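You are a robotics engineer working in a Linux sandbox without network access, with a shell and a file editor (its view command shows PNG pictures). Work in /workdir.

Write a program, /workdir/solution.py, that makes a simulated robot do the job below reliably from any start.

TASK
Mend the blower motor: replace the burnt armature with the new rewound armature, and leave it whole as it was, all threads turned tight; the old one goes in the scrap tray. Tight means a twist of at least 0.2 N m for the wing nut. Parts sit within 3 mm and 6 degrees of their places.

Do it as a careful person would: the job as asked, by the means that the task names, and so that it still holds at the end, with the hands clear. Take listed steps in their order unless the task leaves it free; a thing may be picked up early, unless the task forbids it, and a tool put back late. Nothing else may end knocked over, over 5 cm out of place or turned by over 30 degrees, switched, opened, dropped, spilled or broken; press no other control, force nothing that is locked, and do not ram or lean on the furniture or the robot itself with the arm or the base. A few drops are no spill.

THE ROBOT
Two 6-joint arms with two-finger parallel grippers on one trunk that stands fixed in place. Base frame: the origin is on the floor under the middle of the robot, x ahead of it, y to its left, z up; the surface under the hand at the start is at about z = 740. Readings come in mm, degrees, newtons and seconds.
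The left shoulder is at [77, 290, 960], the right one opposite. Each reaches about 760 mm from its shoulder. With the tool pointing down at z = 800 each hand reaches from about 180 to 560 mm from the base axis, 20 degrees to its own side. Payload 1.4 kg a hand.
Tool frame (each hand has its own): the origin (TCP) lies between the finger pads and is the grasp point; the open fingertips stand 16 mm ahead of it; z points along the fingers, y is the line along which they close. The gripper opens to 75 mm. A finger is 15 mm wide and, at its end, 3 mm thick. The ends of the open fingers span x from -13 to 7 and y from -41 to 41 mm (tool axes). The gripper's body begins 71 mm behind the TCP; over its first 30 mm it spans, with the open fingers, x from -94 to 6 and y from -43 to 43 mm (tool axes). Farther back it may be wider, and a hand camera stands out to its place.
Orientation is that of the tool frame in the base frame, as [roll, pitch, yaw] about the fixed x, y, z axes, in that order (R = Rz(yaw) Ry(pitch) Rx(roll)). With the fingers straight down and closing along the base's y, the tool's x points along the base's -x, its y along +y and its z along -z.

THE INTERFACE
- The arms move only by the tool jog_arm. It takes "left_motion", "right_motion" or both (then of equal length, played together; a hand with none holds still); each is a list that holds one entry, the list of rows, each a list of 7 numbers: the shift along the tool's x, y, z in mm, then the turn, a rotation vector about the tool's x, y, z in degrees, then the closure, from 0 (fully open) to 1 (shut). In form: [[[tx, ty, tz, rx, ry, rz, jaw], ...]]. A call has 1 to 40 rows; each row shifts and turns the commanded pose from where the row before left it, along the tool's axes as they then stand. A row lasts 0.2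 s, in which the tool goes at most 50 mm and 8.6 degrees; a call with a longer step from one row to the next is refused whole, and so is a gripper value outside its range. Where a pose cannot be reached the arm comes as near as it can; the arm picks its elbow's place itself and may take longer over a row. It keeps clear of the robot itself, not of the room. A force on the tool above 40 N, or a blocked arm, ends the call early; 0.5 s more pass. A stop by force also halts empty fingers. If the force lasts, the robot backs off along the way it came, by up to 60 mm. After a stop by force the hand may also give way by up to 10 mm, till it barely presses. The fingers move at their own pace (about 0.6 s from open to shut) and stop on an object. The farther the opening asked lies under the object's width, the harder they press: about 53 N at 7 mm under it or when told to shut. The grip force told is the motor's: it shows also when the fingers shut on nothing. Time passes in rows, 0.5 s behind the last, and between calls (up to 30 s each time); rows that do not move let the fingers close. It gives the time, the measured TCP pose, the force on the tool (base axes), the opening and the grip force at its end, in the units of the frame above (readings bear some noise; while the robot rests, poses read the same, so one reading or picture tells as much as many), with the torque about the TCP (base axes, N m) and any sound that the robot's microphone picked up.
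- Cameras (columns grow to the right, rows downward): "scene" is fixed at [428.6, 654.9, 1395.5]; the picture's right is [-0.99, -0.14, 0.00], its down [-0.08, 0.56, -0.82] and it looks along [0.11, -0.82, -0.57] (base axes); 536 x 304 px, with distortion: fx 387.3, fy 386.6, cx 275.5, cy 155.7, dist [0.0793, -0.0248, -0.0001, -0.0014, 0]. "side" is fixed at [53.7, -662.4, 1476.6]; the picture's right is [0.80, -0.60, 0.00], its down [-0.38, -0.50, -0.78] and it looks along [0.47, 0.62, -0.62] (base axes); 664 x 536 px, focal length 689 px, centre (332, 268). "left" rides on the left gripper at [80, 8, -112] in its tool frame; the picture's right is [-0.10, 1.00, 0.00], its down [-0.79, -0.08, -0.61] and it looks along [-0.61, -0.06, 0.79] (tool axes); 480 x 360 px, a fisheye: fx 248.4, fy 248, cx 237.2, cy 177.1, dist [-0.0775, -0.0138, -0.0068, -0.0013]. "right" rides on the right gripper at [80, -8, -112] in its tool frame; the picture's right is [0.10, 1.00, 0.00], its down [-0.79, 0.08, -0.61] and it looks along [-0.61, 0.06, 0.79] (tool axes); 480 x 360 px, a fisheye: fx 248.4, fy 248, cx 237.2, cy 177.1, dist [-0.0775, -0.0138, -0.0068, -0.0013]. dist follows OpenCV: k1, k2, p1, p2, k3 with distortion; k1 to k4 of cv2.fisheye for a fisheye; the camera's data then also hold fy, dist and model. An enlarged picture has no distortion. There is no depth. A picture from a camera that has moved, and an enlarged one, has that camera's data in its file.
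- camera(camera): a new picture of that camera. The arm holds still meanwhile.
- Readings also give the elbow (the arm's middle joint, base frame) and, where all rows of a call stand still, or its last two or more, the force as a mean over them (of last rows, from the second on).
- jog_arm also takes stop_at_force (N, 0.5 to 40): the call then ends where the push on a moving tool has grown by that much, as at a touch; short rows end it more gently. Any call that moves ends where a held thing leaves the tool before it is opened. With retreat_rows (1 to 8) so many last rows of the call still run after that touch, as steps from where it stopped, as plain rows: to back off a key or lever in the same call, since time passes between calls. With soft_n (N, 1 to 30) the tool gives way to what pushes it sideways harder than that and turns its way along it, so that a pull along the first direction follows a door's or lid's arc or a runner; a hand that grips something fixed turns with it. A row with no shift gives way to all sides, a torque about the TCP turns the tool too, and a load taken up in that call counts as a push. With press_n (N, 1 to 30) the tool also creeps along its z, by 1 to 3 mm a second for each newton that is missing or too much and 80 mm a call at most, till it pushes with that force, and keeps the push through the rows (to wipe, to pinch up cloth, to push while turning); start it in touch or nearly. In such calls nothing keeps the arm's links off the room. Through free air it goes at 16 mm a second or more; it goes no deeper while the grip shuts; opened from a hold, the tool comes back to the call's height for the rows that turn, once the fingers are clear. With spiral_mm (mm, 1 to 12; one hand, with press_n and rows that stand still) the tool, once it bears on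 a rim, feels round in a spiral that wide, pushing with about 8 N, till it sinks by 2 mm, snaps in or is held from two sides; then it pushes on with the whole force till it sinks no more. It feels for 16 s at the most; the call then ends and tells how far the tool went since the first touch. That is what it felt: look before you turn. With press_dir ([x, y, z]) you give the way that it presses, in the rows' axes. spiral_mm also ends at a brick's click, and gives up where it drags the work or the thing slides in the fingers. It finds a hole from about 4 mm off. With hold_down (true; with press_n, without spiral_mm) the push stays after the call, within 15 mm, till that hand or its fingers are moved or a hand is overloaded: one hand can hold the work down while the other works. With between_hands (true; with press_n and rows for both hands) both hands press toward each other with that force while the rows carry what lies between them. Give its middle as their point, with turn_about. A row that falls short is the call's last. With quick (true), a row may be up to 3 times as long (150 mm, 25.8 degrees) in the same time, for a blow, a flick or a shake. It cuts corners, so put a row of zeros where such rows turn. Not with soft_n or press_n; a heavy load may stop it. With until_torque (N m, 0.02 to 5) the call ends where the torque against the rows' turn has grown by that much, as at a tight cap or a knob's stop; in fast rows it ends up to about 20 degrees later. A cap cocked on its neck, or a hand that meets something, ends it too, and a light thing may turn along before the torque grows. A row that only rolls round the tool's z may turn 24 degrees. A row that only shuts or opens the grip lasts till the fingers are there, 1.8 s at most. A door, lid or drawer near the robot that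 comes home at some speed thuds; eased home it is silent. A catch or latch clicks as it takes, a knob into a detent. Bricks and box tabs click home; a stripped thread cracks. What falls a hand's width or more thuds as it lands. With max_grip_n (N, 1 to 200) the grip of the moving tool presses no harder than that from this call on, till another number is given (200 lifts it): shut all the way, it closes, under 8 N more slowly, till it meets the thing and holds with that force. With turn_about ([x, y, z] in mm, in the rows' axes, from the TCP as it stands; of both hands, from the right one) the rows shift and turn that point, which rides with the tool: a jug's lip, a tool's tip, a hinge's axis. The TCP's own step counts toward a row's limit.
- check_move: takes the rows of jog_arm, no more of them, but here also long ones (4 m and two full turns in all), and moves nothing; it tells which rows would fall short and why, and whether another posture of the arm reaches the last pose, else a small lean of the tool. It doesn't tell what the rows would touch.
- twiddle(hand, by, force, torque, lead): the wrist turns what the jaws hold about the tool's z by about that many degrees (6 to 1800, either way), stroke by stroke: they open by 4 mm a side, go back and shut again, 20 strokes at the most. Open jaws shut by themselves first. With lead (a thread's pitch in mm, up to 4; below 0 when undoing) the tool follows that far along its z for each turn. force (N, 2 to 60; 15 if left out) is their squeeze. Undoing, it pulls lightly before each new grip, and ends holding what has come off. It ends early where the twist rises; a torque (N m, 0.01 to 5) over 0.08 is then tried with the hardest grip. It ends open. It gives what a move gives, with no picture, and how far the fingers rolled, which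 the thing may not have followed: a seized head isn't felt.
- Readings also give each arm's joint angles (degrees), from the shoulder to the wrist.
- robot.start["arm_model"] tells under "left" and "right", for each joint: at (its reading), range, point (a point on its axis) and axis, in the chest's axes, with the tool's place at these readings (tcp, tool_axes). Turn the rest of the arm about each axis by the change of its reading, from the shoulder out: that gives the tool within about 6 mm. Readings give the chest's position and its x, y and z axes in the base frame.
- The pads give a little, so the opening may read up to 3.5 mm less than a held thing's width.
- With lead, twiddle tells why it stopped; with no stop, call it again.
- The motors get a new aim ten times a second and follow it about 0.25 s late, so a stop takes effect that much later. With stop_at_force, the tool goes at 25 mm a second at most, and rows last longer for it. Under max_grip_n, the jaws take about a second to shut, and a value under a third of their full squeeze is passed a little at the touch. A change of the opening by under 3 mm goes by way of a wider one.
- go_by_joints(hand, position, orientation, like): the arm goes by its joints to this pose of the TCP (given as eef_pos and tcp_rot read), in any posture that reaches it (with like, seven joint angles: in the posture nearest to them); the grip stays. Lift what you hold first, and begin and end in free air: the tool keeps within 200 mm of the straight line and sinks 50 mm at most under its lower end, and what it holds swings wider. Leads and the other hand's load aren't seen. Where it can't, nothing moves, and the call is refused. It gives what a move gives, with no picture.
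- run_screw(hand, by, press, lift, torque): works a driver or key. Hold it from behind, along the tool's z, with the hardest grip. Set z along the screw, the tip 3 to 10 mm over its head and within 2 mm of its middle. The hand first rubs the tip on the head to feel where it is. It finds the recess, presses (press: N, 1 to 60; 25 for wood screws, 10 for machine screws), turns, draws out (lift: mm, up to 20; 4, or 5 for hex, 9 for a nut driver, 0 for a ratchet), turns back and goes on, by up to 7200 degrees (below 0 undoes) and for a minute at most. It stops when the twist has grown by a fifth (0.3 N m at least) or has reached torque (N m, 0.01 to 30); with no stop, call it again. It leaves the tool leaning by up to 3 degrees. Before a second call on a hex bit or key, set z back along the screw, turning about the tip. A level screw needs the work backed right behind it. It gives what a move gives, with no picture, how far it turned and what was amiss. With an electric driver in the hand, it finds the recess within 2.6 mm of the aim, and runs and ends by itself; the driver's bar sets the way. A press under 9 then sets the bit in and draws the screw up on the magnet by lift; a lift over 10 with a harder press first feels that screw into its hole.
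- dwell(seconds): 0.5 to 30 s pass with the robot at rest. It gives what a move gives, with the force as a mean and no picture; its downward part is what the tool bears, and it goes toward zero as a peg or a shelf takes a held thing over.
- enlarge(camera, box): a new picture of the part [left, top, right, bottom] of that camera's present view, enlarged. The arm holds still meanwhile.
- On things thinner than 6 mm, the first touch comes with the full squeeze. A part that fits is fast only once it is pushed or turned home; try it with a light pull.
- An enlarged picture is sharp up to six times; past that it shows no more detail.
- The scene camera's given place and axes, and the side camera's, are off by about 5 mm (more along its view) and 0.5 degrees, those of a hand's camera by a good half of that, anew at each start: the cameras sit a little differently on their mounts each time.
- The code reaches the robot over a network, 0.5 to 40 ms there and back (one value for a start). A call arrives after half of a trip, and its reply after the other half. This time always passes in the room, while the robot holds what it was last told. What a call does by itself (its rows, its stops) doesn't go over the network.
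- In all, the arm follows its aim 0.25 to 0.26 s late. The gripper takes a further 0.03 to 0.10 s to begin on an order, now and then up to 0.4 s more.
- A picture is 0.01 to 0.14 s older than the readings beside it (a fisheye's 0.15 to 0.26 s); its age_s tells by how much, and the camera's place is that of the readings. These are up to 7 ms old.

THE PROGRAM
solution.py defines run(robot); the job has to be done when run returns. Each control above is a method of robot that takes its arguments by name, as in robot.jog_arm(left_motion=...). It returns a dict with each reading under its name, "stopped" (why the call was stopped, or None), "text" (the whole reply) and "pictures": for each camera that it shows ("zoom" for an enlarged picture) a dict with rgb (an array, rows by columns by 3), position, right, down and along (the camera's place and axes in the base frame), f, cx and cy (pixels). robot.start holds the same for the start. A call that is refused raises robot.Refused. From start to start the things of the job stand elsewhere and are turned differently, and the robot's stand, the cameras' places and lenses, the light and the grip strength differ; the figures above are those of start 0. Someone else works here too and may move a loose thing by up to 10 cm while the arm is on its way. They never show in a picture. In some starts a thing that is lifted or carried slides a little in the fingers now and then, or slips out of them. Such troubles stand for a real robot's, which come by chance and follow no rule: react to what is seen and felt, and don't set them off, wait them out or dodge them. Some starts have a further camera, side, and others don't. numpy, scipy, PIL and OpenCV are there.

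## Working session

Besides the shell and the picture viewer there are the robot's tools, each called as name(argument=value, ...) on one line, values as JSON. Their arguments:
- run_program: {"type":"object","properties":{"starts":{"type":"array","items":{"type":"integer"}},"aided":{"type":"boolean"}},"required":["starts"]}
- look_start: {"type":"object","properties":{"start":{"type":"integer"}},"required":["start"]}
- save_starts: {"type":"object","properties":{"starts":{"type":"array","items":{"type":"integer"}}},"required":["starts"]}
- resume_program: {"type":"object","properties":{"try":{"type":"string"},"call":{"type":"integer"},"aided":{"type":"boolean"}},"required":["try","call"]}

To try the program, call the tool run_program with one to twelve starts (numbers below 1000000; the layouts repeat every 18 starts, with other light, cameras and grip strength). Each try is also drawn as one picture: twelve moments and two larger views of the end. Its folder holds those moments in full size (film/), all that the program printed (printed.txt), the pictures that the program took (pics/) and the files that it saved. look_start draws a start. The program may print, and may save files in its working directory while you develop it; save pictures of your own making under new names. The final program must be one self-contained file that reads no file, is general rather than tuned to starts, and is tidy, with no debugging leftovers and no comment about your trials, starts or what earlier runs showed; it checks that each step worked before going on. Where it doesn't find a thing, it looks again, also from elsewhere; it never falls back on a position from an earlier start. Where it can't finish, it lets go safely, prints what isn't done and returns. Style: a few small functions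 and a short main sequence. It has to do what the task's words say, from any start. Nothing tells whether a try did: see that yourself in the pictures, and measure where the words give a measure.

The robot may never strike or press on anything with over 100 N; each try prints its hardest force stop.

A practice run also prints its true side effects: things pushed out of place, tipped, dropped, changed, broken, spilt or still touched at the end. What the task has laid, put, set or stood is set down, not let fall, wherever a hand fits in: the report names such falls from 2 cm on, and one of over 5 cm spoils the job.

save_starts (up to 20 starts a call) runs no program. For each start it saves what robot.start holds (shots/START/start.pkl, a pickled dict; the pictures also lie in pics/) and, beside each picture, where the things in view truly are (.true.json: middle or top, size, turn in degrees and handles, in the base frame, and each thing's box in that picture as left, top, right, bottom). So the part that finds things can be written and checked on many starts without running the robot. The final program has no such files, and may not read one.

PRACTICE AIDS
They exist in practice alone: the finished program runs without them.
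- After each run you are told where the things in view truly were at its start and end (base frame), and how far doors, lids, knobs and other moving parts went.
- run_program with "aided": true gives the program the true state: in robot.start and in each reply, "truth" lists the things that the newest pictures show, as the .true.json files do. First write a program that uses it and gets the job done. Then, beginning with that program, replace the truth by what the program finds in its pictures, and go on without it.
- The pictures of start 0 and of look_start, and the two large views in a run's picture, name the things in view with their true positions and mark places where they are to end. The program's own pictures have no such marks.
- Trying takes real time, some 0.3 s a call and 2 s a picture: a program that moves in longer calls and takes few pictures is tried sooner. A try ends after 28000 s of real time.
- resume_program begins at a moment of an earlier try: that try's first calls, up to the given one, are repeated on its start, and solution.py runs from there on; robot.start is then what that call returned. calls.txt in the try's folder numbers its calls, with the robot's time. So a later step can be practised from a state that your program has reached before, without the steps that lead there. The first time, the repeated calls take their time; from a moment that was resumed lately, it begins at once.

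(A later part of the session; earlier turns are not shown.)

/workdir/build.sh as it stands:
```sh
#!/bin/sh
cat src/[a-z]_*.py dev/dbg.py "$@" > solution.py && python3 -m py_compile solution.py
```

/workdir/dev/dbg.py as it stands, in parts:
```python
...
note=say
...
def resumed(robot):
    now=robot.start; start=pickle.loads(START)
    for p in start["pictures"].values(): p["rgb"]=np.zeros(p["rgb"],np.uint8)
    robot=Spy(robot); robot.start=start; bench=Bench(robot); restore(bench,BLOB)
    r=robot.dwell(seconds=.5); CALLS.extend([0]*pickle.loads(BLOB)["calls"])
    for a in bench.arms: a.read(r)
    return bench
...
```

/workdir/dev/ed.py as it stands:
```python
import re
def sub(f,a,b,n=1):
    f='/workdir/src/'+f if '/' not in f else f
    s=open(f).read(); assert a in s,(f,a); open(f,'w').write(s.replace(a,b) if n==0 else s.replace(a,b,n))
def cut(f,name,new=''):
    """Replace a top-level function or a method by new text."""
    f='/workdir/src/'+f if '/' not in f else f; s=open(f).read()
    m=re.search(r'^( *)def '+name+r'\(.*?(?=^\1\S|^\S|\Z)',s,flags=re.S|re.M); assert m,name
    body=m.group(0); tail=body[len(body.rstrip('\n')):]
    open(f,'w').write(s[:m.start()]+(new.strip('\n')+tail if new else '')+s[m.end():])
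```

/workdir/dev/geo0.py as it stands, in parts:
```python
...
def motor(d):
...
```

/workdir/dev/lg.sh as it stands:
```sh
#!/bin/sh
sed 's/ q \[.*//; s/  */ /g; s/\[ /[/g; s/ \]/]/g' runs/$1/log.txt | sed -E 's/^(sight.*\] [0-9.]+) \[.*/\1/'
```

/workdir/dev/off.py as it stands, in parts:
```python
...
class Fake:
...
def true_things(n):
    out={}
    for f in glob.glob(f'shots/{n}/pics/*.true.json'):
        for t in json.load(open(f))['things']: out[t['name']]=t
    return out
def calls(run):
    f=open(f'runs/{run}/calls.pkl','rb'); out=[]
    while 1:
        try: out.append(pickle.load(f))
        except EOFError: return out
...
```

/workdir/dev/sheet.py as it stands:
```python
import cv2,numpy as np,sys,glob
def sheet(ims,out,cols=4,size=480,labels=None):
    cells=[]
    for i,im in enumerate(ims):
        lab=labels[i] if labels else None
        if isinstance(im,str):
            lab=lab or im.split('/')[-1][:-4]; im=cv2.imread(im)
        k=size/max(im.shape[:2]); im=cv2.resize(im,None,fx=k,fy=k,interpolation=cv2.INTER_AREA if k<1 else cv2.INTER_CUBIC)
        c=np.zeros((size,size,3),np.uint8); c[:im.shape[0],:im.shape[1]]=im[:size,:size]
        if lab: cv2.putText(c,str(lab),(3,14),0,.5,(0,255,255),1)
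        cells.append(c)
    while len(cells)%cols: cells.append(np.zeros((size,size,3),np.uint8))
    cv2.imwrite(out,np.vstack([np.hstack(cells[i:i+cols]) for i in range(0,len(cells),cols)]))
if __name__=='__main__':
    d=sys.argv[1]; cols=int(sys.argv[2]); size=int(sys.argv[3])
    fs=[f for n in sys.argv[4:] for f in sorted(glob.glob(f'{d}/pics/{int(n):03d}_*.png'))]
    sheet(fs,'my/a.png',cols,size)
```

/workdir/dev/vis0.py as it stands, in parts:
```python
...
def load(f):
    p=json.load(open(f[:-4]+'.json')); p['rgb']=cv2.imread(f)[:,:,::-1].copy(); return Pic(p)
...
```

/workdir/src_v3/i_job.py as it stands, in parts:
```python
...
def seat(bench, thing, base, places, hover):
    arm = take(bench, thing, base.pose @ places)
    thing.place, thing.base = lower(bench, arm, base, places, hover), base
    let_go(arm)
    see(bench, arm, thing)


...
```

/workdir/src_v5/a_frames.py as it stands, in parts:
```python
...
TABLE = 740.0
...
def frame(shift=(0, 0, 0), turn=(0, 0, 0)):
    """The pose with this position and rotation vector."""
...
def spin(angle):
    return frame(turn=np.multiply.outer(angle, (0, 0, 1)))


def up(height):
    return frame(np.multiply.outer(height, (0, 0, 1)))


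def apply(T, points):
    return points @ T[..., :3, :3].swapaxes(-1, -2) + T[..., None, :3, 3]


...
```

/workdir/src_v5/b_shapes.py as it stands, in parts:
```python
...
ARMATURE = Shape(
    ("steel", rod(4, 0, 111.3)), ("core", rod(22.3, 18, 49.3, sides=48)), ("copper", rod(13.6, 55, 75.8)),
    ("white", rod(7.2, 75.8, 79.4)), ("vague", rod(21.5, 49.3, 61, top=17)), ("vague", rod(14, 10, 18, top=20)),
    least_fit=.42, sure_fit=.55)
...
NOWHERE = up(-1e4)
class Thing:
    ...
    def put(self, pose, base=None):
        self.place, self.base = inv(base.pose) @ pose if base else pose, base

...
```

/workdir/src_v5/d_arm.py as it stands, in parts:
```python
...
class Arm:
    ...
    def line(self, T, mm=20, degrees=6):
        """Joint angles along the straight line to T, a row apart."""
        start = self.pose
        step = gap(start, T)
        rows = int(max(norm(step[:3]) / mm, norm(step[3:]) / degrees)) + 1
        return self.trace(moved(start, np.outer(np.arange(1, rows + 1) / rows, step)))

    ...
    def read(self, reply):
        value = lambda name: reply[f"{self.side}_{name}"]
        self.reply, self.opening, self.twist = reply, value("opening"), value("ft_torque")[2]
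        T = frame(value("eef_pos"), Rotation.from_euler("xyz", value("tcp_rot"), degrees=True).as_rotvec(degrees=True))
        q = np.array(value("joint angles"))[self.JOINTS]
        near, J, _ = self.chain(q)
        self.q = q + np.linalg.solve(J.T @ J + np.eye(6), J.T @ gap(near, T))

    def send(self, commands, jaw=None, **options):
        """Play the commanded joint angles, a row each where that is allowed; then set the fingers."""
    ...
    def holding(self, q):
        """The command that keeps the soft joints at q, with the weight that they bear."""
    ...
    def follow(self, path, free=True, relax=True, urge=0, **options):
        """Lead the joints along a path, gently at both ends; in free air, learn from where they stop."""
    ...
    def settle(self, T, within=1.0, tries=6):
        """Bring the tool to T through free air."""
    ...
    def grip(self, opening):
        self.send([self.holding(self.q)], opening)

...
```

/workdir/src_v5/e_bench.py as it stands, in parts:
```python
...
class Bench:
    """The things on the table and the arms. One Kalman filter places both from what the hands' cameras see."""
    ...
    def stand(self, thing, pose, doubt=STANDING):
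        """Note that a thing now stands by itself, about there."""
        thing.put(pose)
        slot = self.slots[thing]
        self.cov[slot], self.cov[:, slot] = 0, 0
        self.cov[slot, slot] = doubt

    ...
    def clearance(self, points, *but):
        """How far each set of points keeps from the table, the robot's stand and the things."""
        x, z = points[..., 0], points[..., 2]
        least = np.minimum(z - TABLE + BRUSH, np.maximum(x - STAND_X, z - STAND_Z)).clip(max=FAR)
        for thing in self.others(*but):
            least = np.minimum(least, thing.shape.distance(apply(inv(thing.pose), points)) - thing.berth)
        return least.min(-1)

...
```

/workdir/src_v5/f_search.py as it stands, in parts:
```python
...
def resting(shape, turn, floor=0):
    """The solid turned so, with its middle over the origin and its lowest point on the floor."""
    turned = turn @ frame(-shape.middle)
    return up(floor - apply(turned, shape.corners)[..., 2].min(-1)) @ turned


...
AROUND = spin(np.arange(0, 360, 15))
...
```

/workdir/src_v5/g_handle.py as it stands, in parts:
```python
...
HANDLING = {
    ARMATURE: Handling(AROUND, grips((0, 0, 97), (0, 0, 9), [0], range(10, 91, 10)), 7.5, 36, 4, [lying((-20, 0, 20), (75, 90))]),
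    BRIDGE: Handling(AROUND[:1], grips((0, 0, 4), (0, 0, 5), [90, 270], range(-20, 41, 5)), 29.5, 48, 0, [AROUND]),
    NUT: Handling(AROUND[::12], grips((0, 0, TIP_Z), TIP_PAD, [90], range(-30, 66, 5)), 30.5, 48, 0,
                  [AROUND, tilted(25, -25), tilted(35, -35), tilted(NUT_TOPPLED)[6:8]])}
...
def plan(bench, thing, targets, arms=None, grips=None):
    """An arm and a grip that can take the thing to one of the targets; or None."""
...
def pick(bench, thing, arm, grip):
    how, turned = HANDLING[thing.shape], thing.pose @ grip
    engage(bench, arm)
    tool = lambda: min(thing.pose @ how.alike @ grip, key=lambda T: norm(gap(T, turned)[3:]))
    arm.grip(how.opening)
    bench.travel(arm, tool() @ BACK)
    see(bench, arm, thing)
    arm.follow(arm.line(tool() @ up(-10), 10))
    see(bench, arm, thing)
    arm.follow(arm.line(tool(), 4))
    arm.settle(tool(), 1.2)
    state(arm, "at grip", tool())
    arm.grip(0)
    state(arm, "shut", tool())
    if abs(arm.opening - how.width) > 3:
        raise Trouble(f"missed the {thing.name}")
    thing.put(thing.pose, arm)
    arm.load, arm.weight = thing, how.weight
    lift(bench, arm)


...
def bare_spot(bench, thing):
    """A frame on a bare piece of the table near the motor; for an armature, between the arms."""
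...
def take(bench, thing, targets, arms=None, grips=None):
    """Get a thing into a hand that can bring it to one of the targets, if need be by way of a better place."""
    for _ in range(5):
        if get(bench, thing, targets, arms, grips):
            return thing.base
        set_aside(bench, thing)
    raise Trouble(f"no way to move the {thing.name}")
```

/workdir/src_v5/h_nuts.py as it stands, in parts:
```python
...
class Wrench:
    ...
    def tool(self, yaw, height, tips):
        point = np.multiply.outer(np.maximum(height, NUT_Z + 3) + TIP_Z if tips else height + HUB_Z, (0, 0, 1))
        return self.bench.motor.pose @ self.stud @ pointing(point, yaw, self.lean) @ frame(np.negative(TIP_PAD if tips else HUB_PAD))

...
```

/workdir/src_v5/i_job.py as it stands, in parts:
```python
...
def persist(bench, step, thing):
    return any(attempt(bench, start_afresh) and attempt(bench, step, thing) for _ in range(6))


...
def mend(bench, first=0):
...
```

```bash
cd /workdir; for s in 70 84; do echo == $s; sh dev/lg.sh 044_start$s | grep -n -B12 -A1 "TROUBLE" | cut -c1-200; done
```

```text
== 70
251-travel left [380. 90. 990.] level [905. 905.] spare 5.6 [25.59 40.]
252-sight motor [-0.35 -0.51 1.44 0.02 0.09 -0.27] 0.86
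253-sight scrap tray [-0.59 0.36 -0.27 0.01 -0.12 -0.06] 0.82
254-sight rest [0.46 -0.05 0.03 -0.02 0.09 0.] 0.75
255-sight wing nut [-0.18 0.11 -0.07 -0.02 -0.03 -0.05] 0.89
256-wrench left 5 180 0.0 12
257-plan wing nut ('left', np.float64(30.8), 'lean', 5)
258-travel left [346.3 409.03 803.41] level [891. 891.] spare 11.0 [40. 31.05]
259-sight wing nut [-0.84 -0.15 0.83 -0.15 -0.33 -0.02] 0.81
260-sight wing nut [-0.22 -0.07 0.23 -0. -0.23 -0.07] 0.79
261-#518 971s at grip at [354.24 412.72 760.01] [4.16 2.71 1.37 0.18 -0.4 0.02] F [-1.1, -0.1, 0.4] M [0.03, -0.02, -0.01] o 48.0 0.2
262-#519 972s shut at [357.58 414.76 761.1] [7.5 4.75 2.46 0.32 -0.79 0.23] F [-0.3, 0.1, 0.4] M [-0.03, 0.02, 0.0] o 0.0 40.0
263:TROUBLE 519 missed the wing nut
264-DUMP trouble519.pkl 519
265-travel left [380. 90. 990.] level [891. 891.] spare 1.4 [3.17 40.]
266-sight motor [0.04 0.29 -0.1 -0.07 0.28 -0.03] 0.85
267-sight scrap tray [0.33 -0.14 -0.85 0.13 -0.03 0.14] 0.83
268-sight rest [0.61 -0.18 -0.11 -0.02 0.09 0.] 0.75
269-sight wing nut [-1.23 -0.2 0.26 0.06 0.25 0.47] 0.58
270-wrench left 5 180 0.0 12
271-plan wing nut ('left', np.float64(30.8), 'lean', 5)
272-travel left [346. 409.04 803.5] level [891. 891.] spare 11.0 [40. 31.05]
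273-sight wing nut [-4.06 0.72 0.55 -0.06 -0.26 0.01] 0.4
274:TROUBLE 532 the wing nut is not where it was
275-DUMP trouble532.pkl 532
== 84
24-wrench left 5 180 -25.0 12
25-travel left [480.43 176.98 905.81] level [906. 906.] spare 5.0 [25. 25.]
26-sight motor [8.65 -6.12 3.16 0.44 0.34 0.22] 0.89
27-refine wing nut [-0.02 -0.32 -0. 0.12 -0.48 -0.06] 0.96 place [-0.03 -46.32 98.99 -0.3 -0.46 89.94]
28- sway [0.04 -0.02 0.01 -0. 0.11 0.02]
29-sight motor [-1.15 -2.33 -0.15 -0.03 -0. -0.11] 0.88
30-refine wing nut [-0.32 -0.1 -0.74 -0.19 -0.42 -0.37] 0.91 place [-0.36 -46.39 98.26 -0.79 -0.6 89.56]
31-sight motor [-4.79 2.51 0.35 0.58 0.32 -0.15] 0.77
32-refine wing nut [0.19 0.2 -0.23 -0.63 0.29 0.54] 0.92 place [0.21 -45.81 98.77 0.27 0.92 154.85]
33-#38 68s bad grasp -114 True z 99.27 at [494.31 203.74 859.51] [0.41 0.47 -1.51 0.14 -0.05 0.25] F [0.2, 1.0, 0.1] M [-0.07, -0.1, -0.05] o 12.2 52.9
34-sight motor [0.09 0.42 -0.14 -0.02 0.03 0.07] 0.82
35-refine wing nut [-0.05 0.12 0.14 -0.06 -0.15 -6.69] 0.41 place [0. -46. 99.27 0. 0. -24.41]
36:TROUBLE 41 the wing nut is not where it was
37-DUMP trouble41.pkl 41
--
134-sight motor [0.08 -0.11 -0.23 -0.07 0.06 -0.03] 0.85
135-refine burnt armature [0.09 0.23 0.08 -0.06 0.54 0.43] 0.84 place [0.35 0.07 9.96 0.03 1.36 0.2]
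136-#272 520s at grip at [489.63 251.3 853.08] [0.12 -0.44 -0.11 -0.06 -0.02 -0.03] F [0.3, -0.2, 0.5] M [0.03, 0.06, -0.04] o 36.2 0.0
137-#273 521s shut at [489.7 251.6 853.28] [0.19 -0.15 0.09 -0.1 -0. 0.01] F [0.6, -0.1, 0.7] M [0.02, 0.04, -0.04] o 7.4 53.6
138-#274 525s lifted at [489.72 252.49 916.58] [0.03 0.89 -1.7 -0.03 0.02 0.21] F [0.9, 0.0, -4.9] M [-0.01, -0.01, -0.03] o 7.4 52.6
139-refine burnt armature [-2.41 -0.42 0.67 0.01 -1.61 0.12] 0.67 place [73.58 -0.11 71.07 -0.13 -131.61 0.02]
140-lower burnt armature tool z [0.43 -0.44 -0.79] y [-0.58 0.53 -0.61] axis [0.23 0.83 0.5]
141-travel left [551.91 -129.9 827.86] level [977. 939.] spare 1.1 [17.02 19.85]
142- sway [0.01 -0.01 0.04 -0.08 -0. -0.]
143-sight scrap tray [0.58 -0.12 3.34 -0.04 0.61 -0.42] 0.74
144-refine burnt armature [3.23 -2.05 -4.97 9.39 -8.56 10.64] 0.75 place [49.44 -0.68 95.32 -0.62 -148.18 -0.42]
145- aim [1.2 -1.81 17.59 9.34 -9.16 11.28]
146:TROUBLE 282 the left arm cannot follow a path
147-DUMP trouble282.pkl 282
```

```bash
cd /workdir; sh dev/lg.sh 044_start84 | sed -n '37,62p;147,175p' | cut -c1-200; ls runs/044_start84/ | grep "v0[0-3]" | tr '\n' ' '; ls runs/044_start70 | grep miss
```

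```text
DUMP trouble41.pkl 41
travel left [380. 90. 990.] level [891. 891.] spare 2.0 [6.4 25.]
sight motor [-1.44 -0.41 1.19 -0.17 -0.31 0.1] 0.9
sight scrap tray [-1.04 0.88 -0.31 0.01 -0.19 -0.09] 0.79
sight rest [0.67 0.21 0.31 -0. 0.13 0.06] 0.77
refine wing nut [-0.22 -0.57 -1.82 -0.74 -0.51 -26.12] 0.88 place [-0.26 -46.55 100.17 -0.75 0.27 63.88]
wrench left 5 180 -25.0 12
travel left [489.39 207.27 905.89] level [906. 906.] spare 5.0 [25. 25.]
sight motor [1.07 0.62 -0.51 -0.19 0.24 0.31] 0.87
refine wing nut [0.18 0.53 -0.2 -0.28 -0.27 -0.29] 0.9 place [-0.04 -46.03 99.97 -1.16 0.22 63.58]
 sway [-0.12 -0. 0.03 0.01 -0. -0.06]
sight motor [-0.69 -0.26 -0.18 0.05 0.05 -0.11] 0.87
refine wing nut [0. -0.01 -0.11 0.17 -0.02 -0.47] 0.89 place [-0.04 -46.03 99.86 -1.02 0.1 63.11]
sight motor [0.61 0.26 -0.08 -0.06 0. -0.17] 0.83
refine wing nut [0.11 0.05 -0.04 -0.31 -0.01 0.91] 0.9 place [0.12 -45.96 100.08 -0.09 0.43 156.1]
sight motor [-0.26 -0.21 0.44 -0.1 0.05 -0.04] 0.85
refine wing nut [0.14 -0.06 0.23 -0.58 0.31 -0.89] 0.9 place [0.14 -46.07 102.3 0.31 0.85 153.98]
sight motor [-0.03 -0.38 -0.1 -0. 0.08 -0.07] 0.86
refine wing nut [0.04 -0.06 -0.21 -0.54 -0.15 -0.19] 0.85 place [0.04 -46.06 104.1 -0.32 0.7 154.8]
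#105 202s pull at [492.57 204.44 865.77] [-1.59 0.06 1.16 0.25 0.73 -0.07] F [-6.3, 0.8, -10.2] M [-0.15, -0.22, -0.05] o 30.7 52.9
#111 215s pull at [495.52 202.3 879.2] [1.71 -1.33 14.09 0.07 -0.18 -0.21] F [0.5, 0.6, -1.0] M [0.02, -0.03, 0.02] o 30.5 52.8
refine wing nut [0.88 -1.37 0.44 1.41 -0.41 -0.42] 0.86 place [0.97 -0.04 18.93 -124.85 -126. 4.1]
lower wing nut tool z [0.06 0.02 -1.] y [-0.27 0.96 -0.] axis [-0. -0. 1.]
travel left [349.74 290.42 778.95] level [894. 894.] spare 2.0 [11.96 24.]
sight motor [0.52 -0.68 1.67 0.09 -0.57 0.04] 0.85
refine wing nut [0.17 0.09 -0.13 0.16 -0.51 0.1] 0.87 place [0.61 0. 19.08 -125.24 -126.18 3.55]
DUMP trouble282.pkl 282
travel left [380. 90. 990.] level [953. 979.] spare 2.0 [8.29 25.]
sight motor [-0.39 -0.44 -0.9 -0.01 -0.42 0.35] 0.84
sight scrap tray [-0.07 0.24 -0.35 0.02 -0.09 0.09] 0.79
sight new armature [0.35 -0.07 -1.42 0.07 0.13 0.12] 0.74
sight wing nut [0.23 0.43 0.12 0.05 -0.02 -0.13] 0.82
sight wing nut [0.01 0.22 -0.16 -0.03 -0.02 -0.06] 0.86
lower burnt armature tool z [0.32 -0.85 -0.43] y [0.14 0.49 -0.86] axis [0.23 0.83 0.5]
travel left [548.68 -122.92 827.88] level [979. 939.] spare 2.0 [25. 19.76]
sight scrap tray [1.12 -1.24 1.07 -0.82 -0.12 -0.49] 0.71
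refine burnt armature [-2.75 0.8 0.1 0.23 -1.74 1.65] 0.82 place [48.05 0.43 95.58 0.34 -150.42 0.26]
 aim [-3.21 0.98 22.54 0.81 -1.92 2.12]
#297 568s down at [553.18 -125.06 807.43] [1.86 -1.04 -0.24 -0.24 -0.46 0.01] F [-4.9, 3.2, -3.4] M [0.18, -0.11, 0.08] o 7.4 52.8
#298 570s opened at [552.6 -124.68 806.07] F [-1.3, 0.2, 0.6] M [0.0, 0.0, 0.03] o 36.5 0.3
travel left [380. 90. 990.] level [891. 891.] spare 3.6 [23.64 25.]
sight motor [-1.1 -0.66 -0.55 0.59 0. 0.23] 0.87
sight scrap tray [-0.32 -0.13 -0.61 0.14 -0.11 0.03] 0.78
sight rest [0.58 0.02 0.09 -0. 0.09 0.01] 0.81
sight new armature [0.56 -0.64 -0.89 -0.08 0.1 0.24] 0.74
sight wing nut [-0.05 0.47 0.1 0.06 0.01 -0.1] 0.84
sight wing nut [-0.08 0.09 -0.2 -0.02 -0.02 -0.06] 0.87
refine burnt armature [0.15 -1.38 -3.51 5.35 -4.99 -0.12] 0.21 place [0. 0. 13. 0. 0. 0.]
hunches burnt armature [[536, -156], [560, -472]] [0.26 0.14]
 turns [(7, 0.79), (6, 0.78), (14, 0.67), (18, 0.64), (19, 0.62)] in view True -2
sight burnt armature [-2.16 1.7 4.4 -0.44 -0.36 0.11] 0.77
sight burnt armature [2.38 -0.72 2.12 0.06 0.62 0.05] 0.8
found burnt armature [547.32 -152.74 769.23] [0.06 1. -0.01] 177.0
DUMP step4.pkl 313
travel left [380. 90. 990.] level [990. 990.] spare 5.0 [25. 25.]
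v001_wide_motor.jpg v002_spot.jpg v003_wide_scrap_tray.jpg v004_spot.jpg v005_wide_rest.jpg v006_spot.jpg v007_wide_new_armature.jpg v008_spot.jpg v009_refine.jpg v010_refine.jpg v011_refine.jpg v012_refine.jpg v013_refine.jpg v014_refine.jpg v015_refine.jpg v016_refine.jpg v017_refine.jpg v018_refine.jpg v019_refine.jpg v020_refine.jpg v021_refine.jpg v022_refine.jpg v023_refine.jpg v024_refine.jpg v025_refine.jpg v026_refine.jpg v027_refine.jpg v028_refine.jpg v029_refine.jpg v030_refine.jpg v031_refine.jpg v032_refine.jpg v033_refine.jpg v034_refine.jpg v035_refine.jpg v036_refine.jpg v037_refine.jpg v038_wide_burnt_armature.jpg v039_spot.jpg v051_miss.jpg
```

```bash
cd /workdir; cat > dev/cl.py <<'E'
import pickle,numpy as np,sys
np.set_printoptions(precision=2,suppress=True,linewidth=200)
f=open(f'/workdir/runs/{sys.argv[1]}/calls.pkl','rb'); C=[]
try:
    while 1: C.append(pickle.load(f))
except EOFError: pass
h=sys.argv[4] if len(sys.argv)>4 else 'left'
for j in range(int(sys.argv[2]),int(sys.argv[3])):
    n,kw,r=C[j]
    if h+'_eef_pos' not in r: print(j+1,n); continue
    m=np.array(kw[h+'_motion'][0]) if h+'_motion' in kw else np.zeros((0,7))
    print(j+1,n,r['t'],np.array(r[h+'_eef_pos']),r[h+'_force'],np.array(r[h+'_joint angles'])[[0,1,3,4,5,6]],r[h+'_opening'],r['stopped'] or '',len(m),m[:,:6].sum(0))
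E
python3 dev/cl.py 044_start70 503 520; grep -h "at grip" runs/044_*/log.txt | sed 's/ F \[.*//; s/  */ /g' | cut -c1-120
```

```text
504 jog_arm 947.0 [369.6  93.4 984.7] [3.1, -2.7, 1.4] [32.8 23.8 73.6 75.2 96.6 33.9] 48.0  2 [ 3.54  1.5  -0.94 -0.11  0.14 -0.08]
505 jog_arm 952.7 [347.2 414.9 880. ] [0.2, 0.3, -0.5] [-20.4  17.5 107.   51.3  91.5  -4.5] 48.0  26 [ -9.22 324.16 120.23  -2.4    6.57 -14.42]
506 jog_arm 955.5 [349.  414.7 798.7] [-0.1, -0.1, -0.9] [-20.4  26.4 115.2  34.   91.3  -4.2] 48.0  11 [ 2.67 -3.09 80.96  0.05 -0.14 -0.06]
507 dwell 956.5 [349.  414.7 798.7] [-0.5, 0.6, 0.0] [-20.4  26.4 115.2  34.   91.3  -4.2] 48.0  0 [0. 0. 0. 0. 0. 0.]
508 enlarge
509 jog_arm 959.3 [352.  415.6 765.4] [-0.1, -1.0, 0.2] [-20.3  31.8 116.3  27.6  91.3  -3.9] 48.0  10 [-0.28 -0.89 34.32  0.12 -0.28 -0.18]
510 dwell 960.3 [352.1 415.6 765.4] [-0.7, -0.1, -0.5] [-20.3  31.8 116.3  27.6  91.3  -3.9] 48.0  0 [0. 0. 0. 0. 0. 0.]
511 enlarge
512 jog_arm 962.7 [353.6 415.5 756.1] [0.4, 0.4, 0.5] [-20.4  33.1 116.8  25.2  91.   -4. ] 48.0  8 [-0.41 -0.27  9.53  0.02 -0.41  0.02]
513 jog_arm 964.1 [353.5 415.1 756.1] [0.2, -0.7, 0.1] [-20.3  32.6 117.6  24.3  91.1  -4. ] 48.0  4 [ 0.21  0.29 -0.57 -0.1  -0.17  0.04]
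514 jog_arm 965.4 [350.  413.5 756.3] [0.3, 0.8, -0.3] [-20.2  32.6 117.7  25.1  91.1  -4. ] 48.0  4 [ 1.94 -0.29 -0.9   0.08  0.25 -0.01]
515 jog_arm 966.7 [349.7 413.9 756.6] [-1.3, -1.2, 0.5] [-20.4  32.4 117.9  24.9  91.   -4.1] 48.0  4 [-0.47 -0.01  0.09  0.   -0.12 -0.02]
516 jog_arm 968.1 [349.2 413.9 756.7] [-0.1, 0.5, -0.1] [-20.2  32.4 117.9  25.   91.2  -4.1] 48.0  4 [ 1.36  0.22 -0.28 -0.07  0.11  0.08]
517 jog_arm 969.4 [349.2 413.9 756.7] [0.2, -0.7, -0.4] [-20.2  32.4 117.9  25.   91.3  -4.1] 48.0  4 [-0.15  0.12  0.04 -0.04 -0.04 -0.  ]
518 jog_arm 970.8 [350.7 414.  757.8] [-1.1, -0.1, 0.4] [-20.2  32.3 117.7  25.1  91.2  -4.1] 48.0  4 [ 0.02 -0.22  0.    0.08 -0.   -0.01]
519 jog_arm 972.1 [354.1 416.  758.9] [-0.3, 0.1, 0.4] [-20.3  32.4 117.1  25.2  91.2  -4. ] 0.0  2 [-2.96  1.11 -0.54 -0.03 -0.19 -0.18]
520 jog_arm 973.2 [355.8 417.3 759.4] [-1.1, -1.4, 0.7] [-20.5  32.4 116.8  25.1  91.2  -4. ] 25.0  2 [-3.87  0.94 -0.81 -0.04 -0.42 -0.22]
#210 428s at grip at [451.9 271.76 841.22] [ 0.17 0.74 0.95 0.01 0.07 -0.21]
#244 487s at grip at [449.16 270. 853.84] [ 0.82 0.55 0.53 0.02 -0.43 -0.04]
#289 552s at grip at [353.14 163.29 845.37] [ 0.03 0.03 0.29 -0.11 0.12 0.13]
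#332 620s at grip at [410.32 492.88 764.15] [-0.58 0.22 -0.9 0.02 0.1 0.04]
#373 693s at grip at [327.88 348.86 759.19] [-0.06 0.24 0.2 -0.19 0.2 -0.18]
#518 971s at grip at [354.24 412.72 760.01] [ 4.16 2.71 1.37 0.18 -0.4 0.02]
#556 1038s at grip at [344.38 410.89 758.97] [-0.63 0.28 0.44 -0.21 0.22 -0.02]
#221 430s at grip at [448.38 181.19 840.34] [-0.07 -0.84 -0.22 0.11 0.06 0.15]
#264 498s at grip at [443.35 178.99 854.88] [-0.81 0.07 1.26 0.04 -0.01 0.07]
#319 573s at grip at [552. 133.96 844.71] [-0.58 -0.27 0.36 -0.05 0.18 0.07]
#361 637s at grip at [326.56 191.91 765.5 ] [-0.23 -0.71 0.46 -0.04 0.01 0.07]
#398 706s at grip at [330.98 310.75 760.28] [ 0.16 -0.32 1.69 0. -0.07 0.11]
#525 951s at grip at [390.02 319.11 759.86] [-0.87 -0.42 1.07 0.05 0.15 -0.25]
#205 408s at grip at [487.56 260.23 841.55] [-1.03 -0.16 0.77 -0.06 0.11 0.07]
#239 469s at grip at [484.09 261.64 854.17] [ 0.1 -0.41 0.04 -0.23 -0.05 -0.13]
#284 535s at grip at [607.28 101.94 844.28] [ 0.31 -0.51 1.68 -0.35 -0.18 -0.14]
#328 609s at grip at [372.67 411.29 765.07] [-0.04 0.47 0. -0.02 0.12 -0.02]
#367 679s at grip at [347.8 300.6 759.02] [ 0.5 -0.48 0.22 -0.03 -0.04 -0.09]
#479 904s at grip at [350.75 229.9 758.8 ] [ 0.33 0.29 0.13 -0.03 0.02 0. ]
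#208 415s at grip at [435.01 266.96 841.82] [-0.18 -0.43 0.93 0.02 -0.19 -0.06]
#242 478s at grip at [431.51 267.52 854.45] [ 0.08 -0.22 0.42 -0.09 -0.18 0.01]
#287 541s at grip at [566.83 64.55 844.48] [ 0.01 -0.1 0.98 -0.05 0.08 0.14]
#327 608s at grip at [350.65 507.14 765.23] [ 0.67 0.74 -0.16 0.08 -0.02 -0.05]
#371 685s at grip at [330.58 405.79 758.54] [ 0.66 0.99 -0.19 0.02 0.09 -0.06]
#493 930s at grip at [389.28 407.03 758.61] [ 0.97 0.68 0.04 0.07 -0.23 0.2 ]
#238 458s at grip at [493.16 251.76 841.26] [ 0.41 -0.75 0.77 -0.09 -0.05 -0.09]
#272 520s at grip at [489.63 251.3 853.08] [ 0.12 -0.44 -0.11 -0.06 -0.02 -0.03]
#332 611s at grip at [602.62 186.23 843.32] [-0.35 -0.84 -0.61 0.03 0.12 0.02]
#366 670s at grip at [369.03 390.35 766.58] [-0.42 -0.34 1.58 -0.04 0.08 -0. ]
#402 736s at grip at [350.11 290.81 758.74] [-0.18 -0.35 -0.02 0.07 -0.02 -0.08]
#510 955s at grip at [349.52 220.96 758.95] [ 0.19 -0.04 0.27 -0.02 -0.08 -0.01]
#207 421s at grip at [451.75 277.42 839.8 ] [ 1.05 0.32 -0.41 0.04 -0.13 0.08]
#241 482s at grip at [447.77 277.14 852.74] [ 0.19 0.71 -0.7 0.17 -0.05 -0.01]
#284 544s at grip at [354.93 170.16 845.26] [ 0.2 0.74 -0.29 0.04 -0.04 0.11]
#323 607s at grip at [329.8 506.87 765.97] [ 0.51 0.57 0.82 -0.15 0.03 -0. ]
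#359 672s at grip at [330.16 402.81 758.64] [-0.74 -0.36 -0.16 0.03 0. -0.18]
#478 913s at grip at [389.03 412.91 760.08] [ 0.74 -0.36 1.59 0.06 -0.2 -0.04]
```

```bash
cd /workdir; export PYTHONPATH=$PYTHONPATH:dev; python3 - <<'E'
from ed import *
sub('g_handle.py','''    arm.follow(arm.line(tool(), 4))
    arm.settle(tool(), 1.2)
''','''    near_table = max(0, TABLE + 22 - tool()[2, 3])
    arm.follow(arm.line(up(near_table) @ tool(), 4))
    arm.settle(up(near_table) @ tool(), 1.2)
    if near_table:
        arm.follow(arm.line(tool(), 2), free=False)
''')
E
cat dev/blob.sh; sh dev/blob.sh 044_start84 step3; cat > dev/x19.py <<'E'


def run(robot):
    bench = resumed(robot)
    mend(bench, 3)
E
sh dev/lg.sh 044_start84 | grep DUMP
```

```text
#!/bin/sh
# blob.sh run name [run that has the start] -> dev/blob.py
python3 -c "
import base64,sys,pickle,os,numpy as np
f='runs/${3:-$1}/start0.pkl'
if os.path.exists(f): s=open(f,'rb').read()
else:
    s=pickle.load(open('shots/%s/start.pkl'%'$1'.split('start')[1],'rb'))
    for p in s['pictures'].values(): p['rgb']=np.shape(p['rgb'])
    s=pickle.dumps(s)
print('\nimport base64\nBLOB=base64.b64decode(%r)\nSTART=base64.b64decode(%r)'%(base64.b64encode(open('runs/$1/$2.pkl','rb').read()),base64.b64encode(s)))" > dev/blob.py
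grep "DUMP $2" runs/$1/log.txt
DUMP step3.pkl 252
DUMP trouble41.pkl 41
DUMP step1.pkl 123
DUMP step2.pkl 219
DUMP step3.pkl 252
DUMP trouble282.pkl 282
DUMP step4.pkl 313
DUMP step5.pkl 349
DUMP step6.pkl 384
DUMP step7.pkl 495
DUMP step8.pkl 603
```

```bash
cd /workdir; export PYTHONPATH=$PYTHONPATH:dev; cat > dev/x19.py <<'E'


def slip(bench, thing):
    places = thing.seat @ HANDLING[thing.shape].alike
    arm = take(bench, thing, bench.motor.pose @ places)
    arm.send([arm.holding(arm.q)], 22 if thing.shape is ARMATURE else 40)
    thing.put(NOWHERE); arm.load, arm.weight = None, 0
    arm.grip(0); note("DROPPED")


def run(robot):
    bench = resumed(robot)
    persist(bench, slip, bench.new)
    print("result", persist(bench, put_in, bench.new))
E
sh dev/blob.sh 044_start84 step4; ./build.sh dev/blob.py dev/x19.py
```

```text
DUMP step4.pkl 313
```

resume_program(try="044_start84", call=313)

```text
start 84: the program ran to its end; ended at 662 s after 84 calls; force stops 0; side effects: none; picture: runs/045_start84/film.png
truly, at the start (base frame, mm): rewound armature middle [602.0, 147.0, 796.0], turned 112.0 degrees; brush bridge middle [497.0, 220.0, 831.0], turned -90.0 degrees; wing nut middle [497.0, 266.0, 848.0], turned -90.0 degrees; wing nut middle [497.0, 174.0, 848.0], turned -90.0 degrees; burnt armature middle [497.0, 220.0, 806.0], turned -90.0 degrees; scrap top [515.0, -200.0, 744.0], turned -90.0 degrees; scrap tray middle [515.0, -200.0, 755.0], turned -90.0 degrees
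truly, at the end (base frame, mm): rewound armature middle [526.0, 76.0, 763.0], turned -96.0 degrees; brush bridge middle [384.0, 369.0, 756.0], turned -20.0 degrees; wing nut middle [352.0, 201.0, 749.0], turned -80.0 degrees; wing nut middle [358.0, 271.0, 749.0], turned -79.0 degrees; burnt armature middle [518.0, -185.0, 767.0], turned 36.0 degrees; scrap top [515.0, -200.0, 744.0], turned -90.0 degrees; scrap tray middle [515.0, -200.0, 755.0], turned -90.0 degrees
Trouble: no way to set the new armature aside.
Trouble: no way to set the new armature aside.
Trouble: no way to set the new armature aside.
Trouble: no way to set the new armature aside.
Trouble: no way to set the new armature aside.
Trouble: no way to set the new armature aside.
result False
```

```bash
cd /workdir; sh dev/lg.sh 045_start84 | sed -n '10,45p' | cut -c1-200
```

```text
sight new armature [-1.61 -0.24 -1.25 -0.21 0.2 0.25] 0.65
sight new armature [0.35 0.85 -0.1 -0.36 0.18 0.07] 0.74
#331 610s at grip at [602.95 186.41 843.5] [-0.07 -0.81 -0.41 0.16 -0. 0.13] F [1.2, -0.7, 0.8] M [0.02, 0.04, 0.03] o 36.5 0.1
#332 611s shut at [602.84 186.59 843.41] [-0.17 -0.62 -0.5 0.17 0.02 0.14] F [-1.9, -0.1, 0.5] M [-0.05, -0.04, 0.02] o 7.2 53.2
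#333 614s lifted at [604.22 186.97 858.4] [1.39 0.38 -5.01 0.16 0.09 0.2] F [2.3, -1.0, -4.0] M [0.02, 0.02, -0.01] o 7.4 52.9
refine new armature [0.43 -0.61 -0.09 0.1 0.12 -0.68] 0.72 place [47.92 -0.18 92.86 1.05 -149.9 -0.38]
DROPPED
travel left [380. 90. 990.] level [891. 891.] spare 20.0 [40. 40.]
sight motor [0.57 -1.45 1.18 0.35 -0.24 0.08] 0.86
sight scrap tray [-0.21 0.05 -0.27 0.03 -0.08 0.03] 0.79
sight rest [0.39 -0.03 0.33 0.03 0.1 0.04] 0.75
sight brush bridge [-0.23 0.06 0.02 0.02 0.07 0.01] 0.88
sight wing nut [-0.1 0.3 0.03 0.02 0.01 -0.07] 0.85
sight wing nut [-0.02 0. -0.17 -0.05 0.02 -0.07] 0.85
refine new armature [-0.8 -0.81 -8.98 4.09 -2.93 0.05] 0.13 place [0. 0. 13. 0. 0. 0.]
hunches new armature [[516, 108]] [0.15]
 turns [(11, 0.77), (10, 0.77), (9, 0.76), (22, 0.76), (21, 0.73)] in view True -1
sight new armature [3.24 3.16 1.38 -0.82 1.06 0.01] 0.78
sight new armature [-0.08 5.83 1.16 -1.43 0.05 0.03] 0.7
found new armature [535.99 110.14 760.84] [-1. 0.02 0.02] -91.0
plan new armature None
plan new armature None
TROUBLE 351 no way to set the new armature aside
DUMP trouble351.pkl 351
travel left [380. 90. 990.] level [987. 987.] spare 5.0 [25. 25.]
sight motor [-0.28 -0.69 -0.01 -0.01 -0.07 -0.09] 0.85
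sight scrap tray [-0.17 0.29 -0.32 0.03 -0.05 0.04] 0.79
sight rest [0.4 -0.07 0.14 -0. 0.11 0.07] 0.76
sight new armature [0.74 -0.25 -0.65 -0.02 0.07 -0.05] 0.74
sight brush bridge [-0.13 0.26 -0.03 0.06 0.04 -0.03] 0.88
sight wing nut [-0.16 0.38 -0.01 0.01 0. -0.05] 0.81
sight wing nut [-0.09 0.13 -0.12 -0.02 -0. -0.04] 0.82
plan new armature None
plan new armature None
TROUBLE 361 no way to set the new armature aside
DUMP trouble361.pkl 361
```

View /workdir/runs/045_start84/film.png

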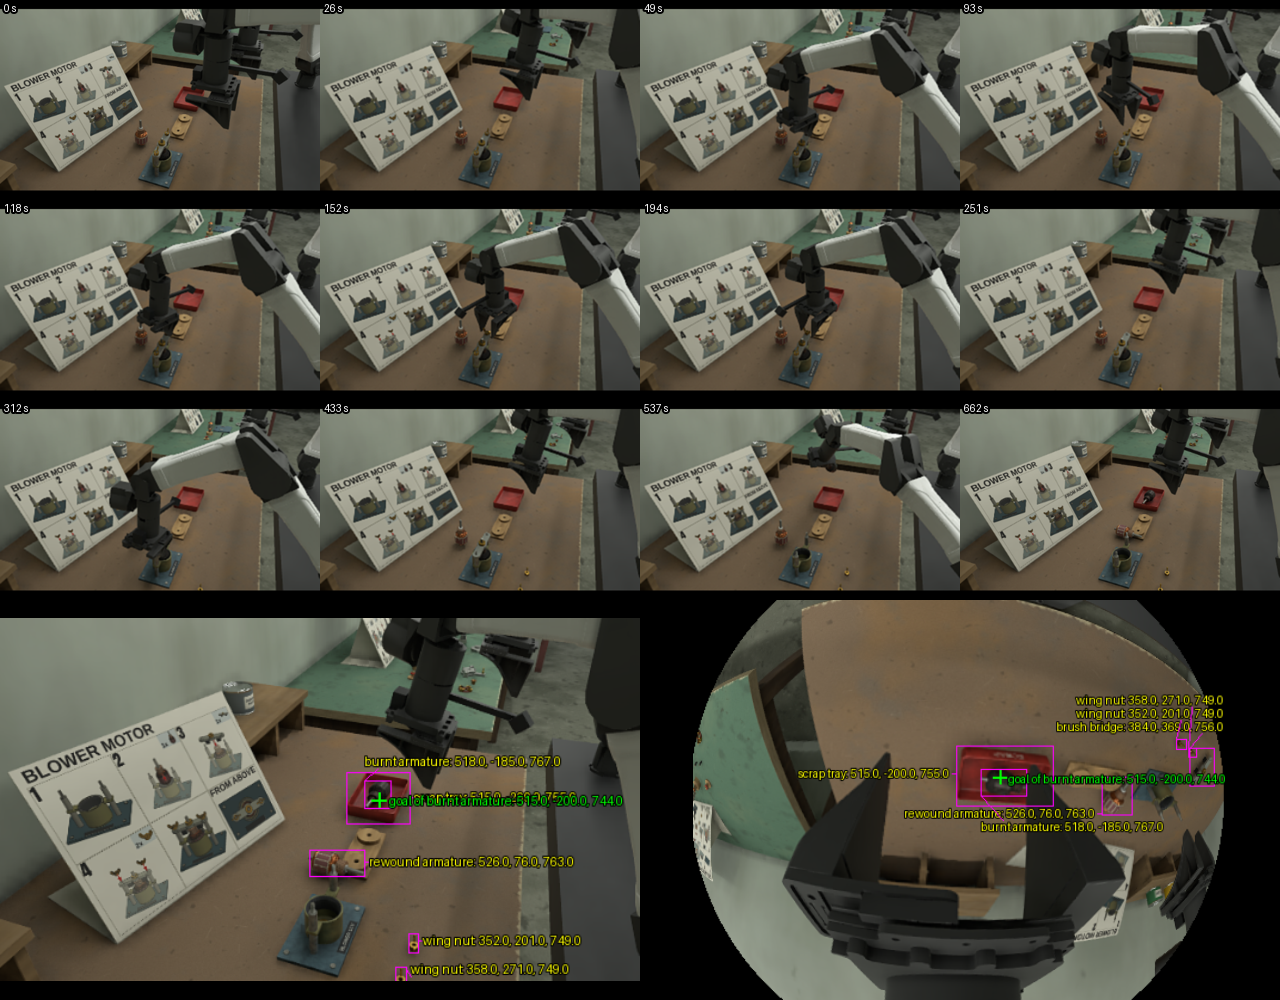

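```bash
cd /workdir; cat dev/lying.py; cat dev/dry.py | head -70
```

```text
from off import *
F=[d for d in fits('040_start70') if d['name']=='NUT' and d['who'].startswith('spot<') and d['call']>700]
seen=set(); n=0
for d in F:
    if d['call'] in seen: continue
    seen.add(d['call']); pic=d['pic']; at=d['pose'][:3,3]
    res=[]; t0=time.time()
    for tilt in (90,123):
      for roll in (-20,0,20) if tilt==90 else (0,):
        for yaw in range(0,360,30):
            pose=frame((*at[:2],0))@resting(NUT,spin(yaw)@frame(turn=(tilt,0,0))@spin(roll),TABLE)
            mid=apply(pose,NUT.middle[None])[0]
            step,score,_=fit(pic,NUT,pose,d['others'],HUNCH,mid); res.append((score,tilt,roll,yaw,about(mid,step)@pose))
    res.sort(key=lambda r:-r[0]); print(d['call'],at,round(time.time()-t0,1),'s',[(round(r[0],2),)+r[1:4] for r in res[:6]])
    P=res[0][4]; mid=apply(P,NUT.middle[None])[0]
    step,score,_=fit(pic,NUT,P,d['others'],spread(2,2,2,6,6,6),mid); P=about(mid,step)@P
    print('   score',round(score,2),'tilt',np.degrees(np.arccos(P[2,2])).round(),'x slope',np.degrees(np.arcsin(P[2,0])).round(),'heading of axis',np.degrees(np.arctan2(P[1,2],P[0,2])).round(),mid)
    n+=1
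    if n>4: break
"""Kinematic dry run: python dev/dry.py main.py layouts..."""
import sys
exec(open('dev/off.py').read())
exec(compile(open(sys.argv[1]).read(),sys.argv[1],'exec'))
VERB=os.environ.get('V','plan,wrench').split(',')
def say(*a):
    if 'all' in VERB or str(a[0]).strip() in VERB: print('   ',*a)
note=say
def snap(*a,**k): pass
def dump(*a,**k): pass
def state(A,tag="",T=None): say("state",tag,A.pose[:3,3],A.q.round())
Spy=lambda r:r
def fit(picture,shape,pose,others,cov,pivot): return np.zeros(6),.9,np.diag([100.]*6)
class P: eye=None
class Reply(dict): pass
def look(s,points,margin=0):
    p=P(); p.eye=s.pose@s.mount; N['pics']+=1; return p
Arm.look=look
def follow(s,path,jaw=None,free=True,relax=True,**o):
    b=BENCH[0]; N['calls']+=1; N['rows']+=len(path)+4.5
    held=[t for t in b.things if t.place is not None and norm(t.middle-s.pose[:3,3])<45 and s.opening<35 and not s.load]
    q=path[-1]
    if s.load and s.load.base is s and not relax and o=={}: q=s.trace(up(6)@s.true(q))
    s.twist=.5 if o.get("quick") is False and min(b.nuts,key=lambda n:norm(n.middle-s.pose[:3,3])).place[2,3]<NUT_Z+.05 else 0
    s.q=q
    if jaw is not None: s.grip(jaw)
def send(s,c,jaw=None,**o):
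    N['calls']+=1; N['rows']+=4
    if jaw is None: return
    s.jaw=s.opening=jaw
    if jaw==0:
        ds=np.linspace(35,0,141)
        for t in BENCH[0].others():
            pts=apply(inv(t.pose)@s.pose,np.array([[(x,d,z) for x in (-4,0,4) for z in (0,4,8,12,15)] for d in ds]))
            hit=t.shape.distance(pts).min(1)<=0
            if hit.any(): s.opening=max(s.opening,2*ds[hit.argmax()]-.8)
Arm.follow=follow; Arm.send=send
BENCH=[None]; init=Bench.__init__
def binit(s,r): init(s,r); BENCH[0]=s
Bench.__init__=binit
def spot(bench,arm,thing):
    t=TRUE[0]; M=frame((*t["brush bridge"]["centre"][:2],TABLE)); c=t["rewound armature"]["centre"]
    bench.stand(thing,{"motor":M,"rest":M@frame((-2,-220,0)),"scrap tray":M@frame((18,-420,0)),"new armature":frame((c[0],c[1],c[2]-56)),
      "burnt armature":M@frame((18,-420,0))@resting(ARMATURE,tilted(90)[0],4)}[thing.name])
TRUE=[0]
def spot_in_motor(*a): pass
def in_view(*a): return True
import traceback
for n in map(int,sys.argv[2:]):
    r=Fake(n); r.start['truth']=list(true_things(n).values()); TRUE[0]=true_things(n); N=dict(pics=0,calls=0,rows=0); t0=time.time(); print(n)
    try: run(r)
    except Exception as e: print('  FAILED',repr(e),[(f.name,f.lineno) for f in traceback.extract_tb(e.__traceback__)][1:])
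    print('   ',N,round(time.time()-t0),'s')
```

```bash
cd /workdir; export PYTHONPATH=$PYTHONPATH:dev; cat dev/off.py | head -40; cat > dev/topple.py <<'E'
import sys
exec(open('dev/off.py').read())
def note(*a): pass
rng=np.random.default_rng(1); tot=dict(direct=0,aside=0,stuck=0,none=0)
for n in map(int,sys.argv[1:]):
    r=Fake(n); t=true_things(n); b=Bench(r); M=frame((*t["brush bridge"]["centre"][:2],TABLE)); c=t["rewound armature"]["centre"]
    b.stand(b.motor,M); b.stand(b.rest,M@frame((-2,-220,0))); b.stand(b.tray,M@frame((18,-420,0))); b.stand(b.new,frame((c[0],c[1],c[2]-56)))
    for th in b.nuts+[b.bridge]: b.stand(th,bare_spot(b,th)@resting(th.shape,np.eye(4)))
    b.old.put(NOWHERE); res=[]
    for k in range(6):
        while 1:
            yaw=rng.uniform(0,360); P=frame((c[0],c[1],0))@spin(yaw)@frame((50,rng.normal()*30,0))@resting(ARMATURE,frame(turn=(0,90,0)),TABLE)
            if b.clearance(apply(P,ARMATURE.surface),b.new)>0: break
        b.stand(b.new,P); T=M@b.new.seat@AROUND
        if plan(b,b.new,T): k='direct'
        else:
            A=bare_spot(b,b.new)@resting(ARMATURE,HANDLING[ARMATURE].aside[0])
            if not plan(b,b.new,A): k='none'
            else:
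                b.stand(b.new,bare_spot(b,b.new)@resting(ARMATURE,frame(turn=(0,90,0)))); k='aside' if plan(b,b.new,T) else 'stuck'
        tot[k]+=1; res.append((round(yaw),k))
    print(n,M[:2,3],c[:2],res,flush=True)
print(tot)
E
(python3 dev/topple.py 0 1 3 5 7 > my/t1.txt &  python3 dev/topple.py 8 10 11 12 16 > my/t2.txt; wait); cat my/t1.txt my/t2.txt
```

```text
import glob,json,pickle,sys
for f in sorted(glob.glob('src/[a-z]_*.py'))+['dev/dbg.py']: exec(compile(open(f).read(),f,'exec'))
from sheet import sheet
class Fake:
    class Refused(Exception): pass
    def __init__(s,n): s.start=pickle.load(open(f'shots/{n}/start.pkl','rb'))
def eye_of(d):
    E=frame(d['position']); E[:3,:3]=Rotation.from_matrix(np.array([d['right'],d['down'],d['along']]).T).as_matrix(); return E
def loadpic(f,eye=None):
    d=json.load(open(f[:-4]+'.json')); d['rgb']=cv2.imread(f)[:,:,::-1].copy()
    return Picture(d,eye_of(d))
def true_things(n):
    out={}
    for f in glob.glob(f'shots/{n}/pics/*.true.json'):
        for t in json.load(open(f))['things']: out[t['name']]=t
    return out
def calls(run):
    f=open(f'runs/{run}/calls.pkl','rb'); out=[]
    while 1:
        try: out.append(pickle.load(f))
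        except EOFError: return out
def fits(run):
    f=open(f'runs/{run}/fits.pkl','rb'); sh=lambda n: globals()[n] if isinstance(n,str) else fingers(n)
    while 1:
        try: d=pickle.load(f)
        except EOFError: return
        if d['pic']: png,fo,c=d['pic']; pic=Picture(dict(rgb=cv2.imdecode(png,1),f=fo,cx=c[0]+.5,cy=c[1]+.5),None)
        import copy; d['pic']=copy.copy(pic); d['pic'].eye=d['eye']; d['name']=d['shape']; d['shape']=sh(d['shape']); d['others']=[Thing('',sh(n),p) for n,p in d['others']]
        yield d
def revive(run,name):
    st=pickle.load(open(f'runs/{run}/start0.pkl','rb'))
    for p in st['pictures'].values(): p['rgb']=np.zeros(p['rgb'],np.uint8)
    class R: start=st; Refused=Fake.Refused
    b=Bench(R); blob=open(f'runs/{run}/{name}.pkl','rb').read(); restore(b,blob)
    r=[c[2] for c in calls(run)[:pickle.loads(blob)['calls']] if c[0]!='enlarge'][-1]
    for a in b.arms: a.read(r)
    return b
0 [497.  70.] [634.0, 115.0] [(184, 'none'), (52, 'aside'), (112, 'direct'), (298, 'none'), (198, 'none'), (271, 'direct')]
1 [547. 220.] [447.0, 308.0] [(119, 'direct'), (109, 'direct'), (48, 'direct'), (73, 'direct'), (270, 'direct'), (175, 'direct')]
3 [447. 170.] [549.0, 120.0] [(346, 'none'), (58, 'direct'), (42, 'direct'), (280, 'direct'), (330, 'none'), (22, 'aside')]
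5 [497. 170.] [528.0, 308.0] [(307, 'aside'), (94, 'direct'), (183, 'none'), (271, 'none'), (295, 'aside'), (283, 'none')]
7 [497. 120.] [552.0, -124.0] [(29, 'none'), (310, 'direct'), (3, 'none'), (101, 'direct'), (347, 'none'), (9, 'none')]
{'direct': 14, 'aside': 4, 'stuck': 0, 'none': 12}
8 [497. 270.] [619.0, 113.0] [(184, 'none'), (52, 'aside'), (112, 'none'), (298, 'direct'), (198, 'none'), (271, 'direct')]
10 [497. 220.] [425.0, 126.0] [(119, 'direct'), (109, 'direct'), (270, 'direct'), (175, 'direct'), (195, 'direct'), (42, 'none')]
11 [447. 270.] [582.0, 69.0] [(280, 'direct'), (330, 'none'), (190, 'none'), (22, 'none'), (307, 'direct'), (94, 'direct')]
12 [497. 220.] [602.0, 147.0] [(183, 'none'), (271, 'direct'), (295, 'direct'), (283, 'direct'), (289, 'direct'), (29, 'none')]
16 [447. 270.] [349.0, 164.0] [(310, 'direct'), (170, 'none'), (3, 'aside'), (259, 'direct'), (101, 'direct'), (230, 'direct')]
{'direct': 18, 'aside': 2, 'stuck': 0, 'none': 10}
```

```bash
cd /workdir; sh dev/blob.sh 044_start70 step4; ./build.sh dev/blob.py dev/x19.py
```

```text
DUMP step4.pkl 270
```

resume_program(try="044_start70", call=270)

```text
start 70: the program ran to its end; ended at 626 s after 69 calls; force stops 0; side effects: none; picture: runs/046_start70/film.png
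truly, at the start (base frame, mm): rewound armature middle [349.0, 164.0, 796.0], turned -117.0 degrees; brush bridge middle [447.0, 270.0, 831.0], turned -90.0 degrees; wing nut middle [447.0, 316.0, 848.0], turned -90.0 degrees; wing nut middle [447.0, 224.0, 848.0], turned -90.0 degrees; burnt armature middle [447.0, 270.0, 806.0], turned -90.0 degrees; scrap top [465.0, -150.0, 744.0], turned -90.0 degrees; scrap tray middle [465.0, -150.0, 755.0], turned -90.0 degrees; leaflet middle [640.0, 191.0, 873.0], turned -95.0 degrees
truly, at the end (base frame, mm): rewound armature middle [447.0, 270.0, 806.0], turned -124.0 degrees; brush bridge middle [409.0, 493.0, 756.0], turned -10.0 degrees; wing nut middle [348.0, 412.0, 749.0], turned -75.0 degrees; wing nut middle [325.0, 350.0, 749.0], turned -75.0 degrees; burnt armature middle [467.0, -125.0, 767.0], turned -31.0 degrees; scrap top [465.0, -150.0, 744.0], turned -90.0 degrees; leaflet middle [640.0, 191.0, 873.0], turned -95.0 degrees; scrap tray middle [465.0, -150.0, 755.0], turned -90.0 degrees
result True
```

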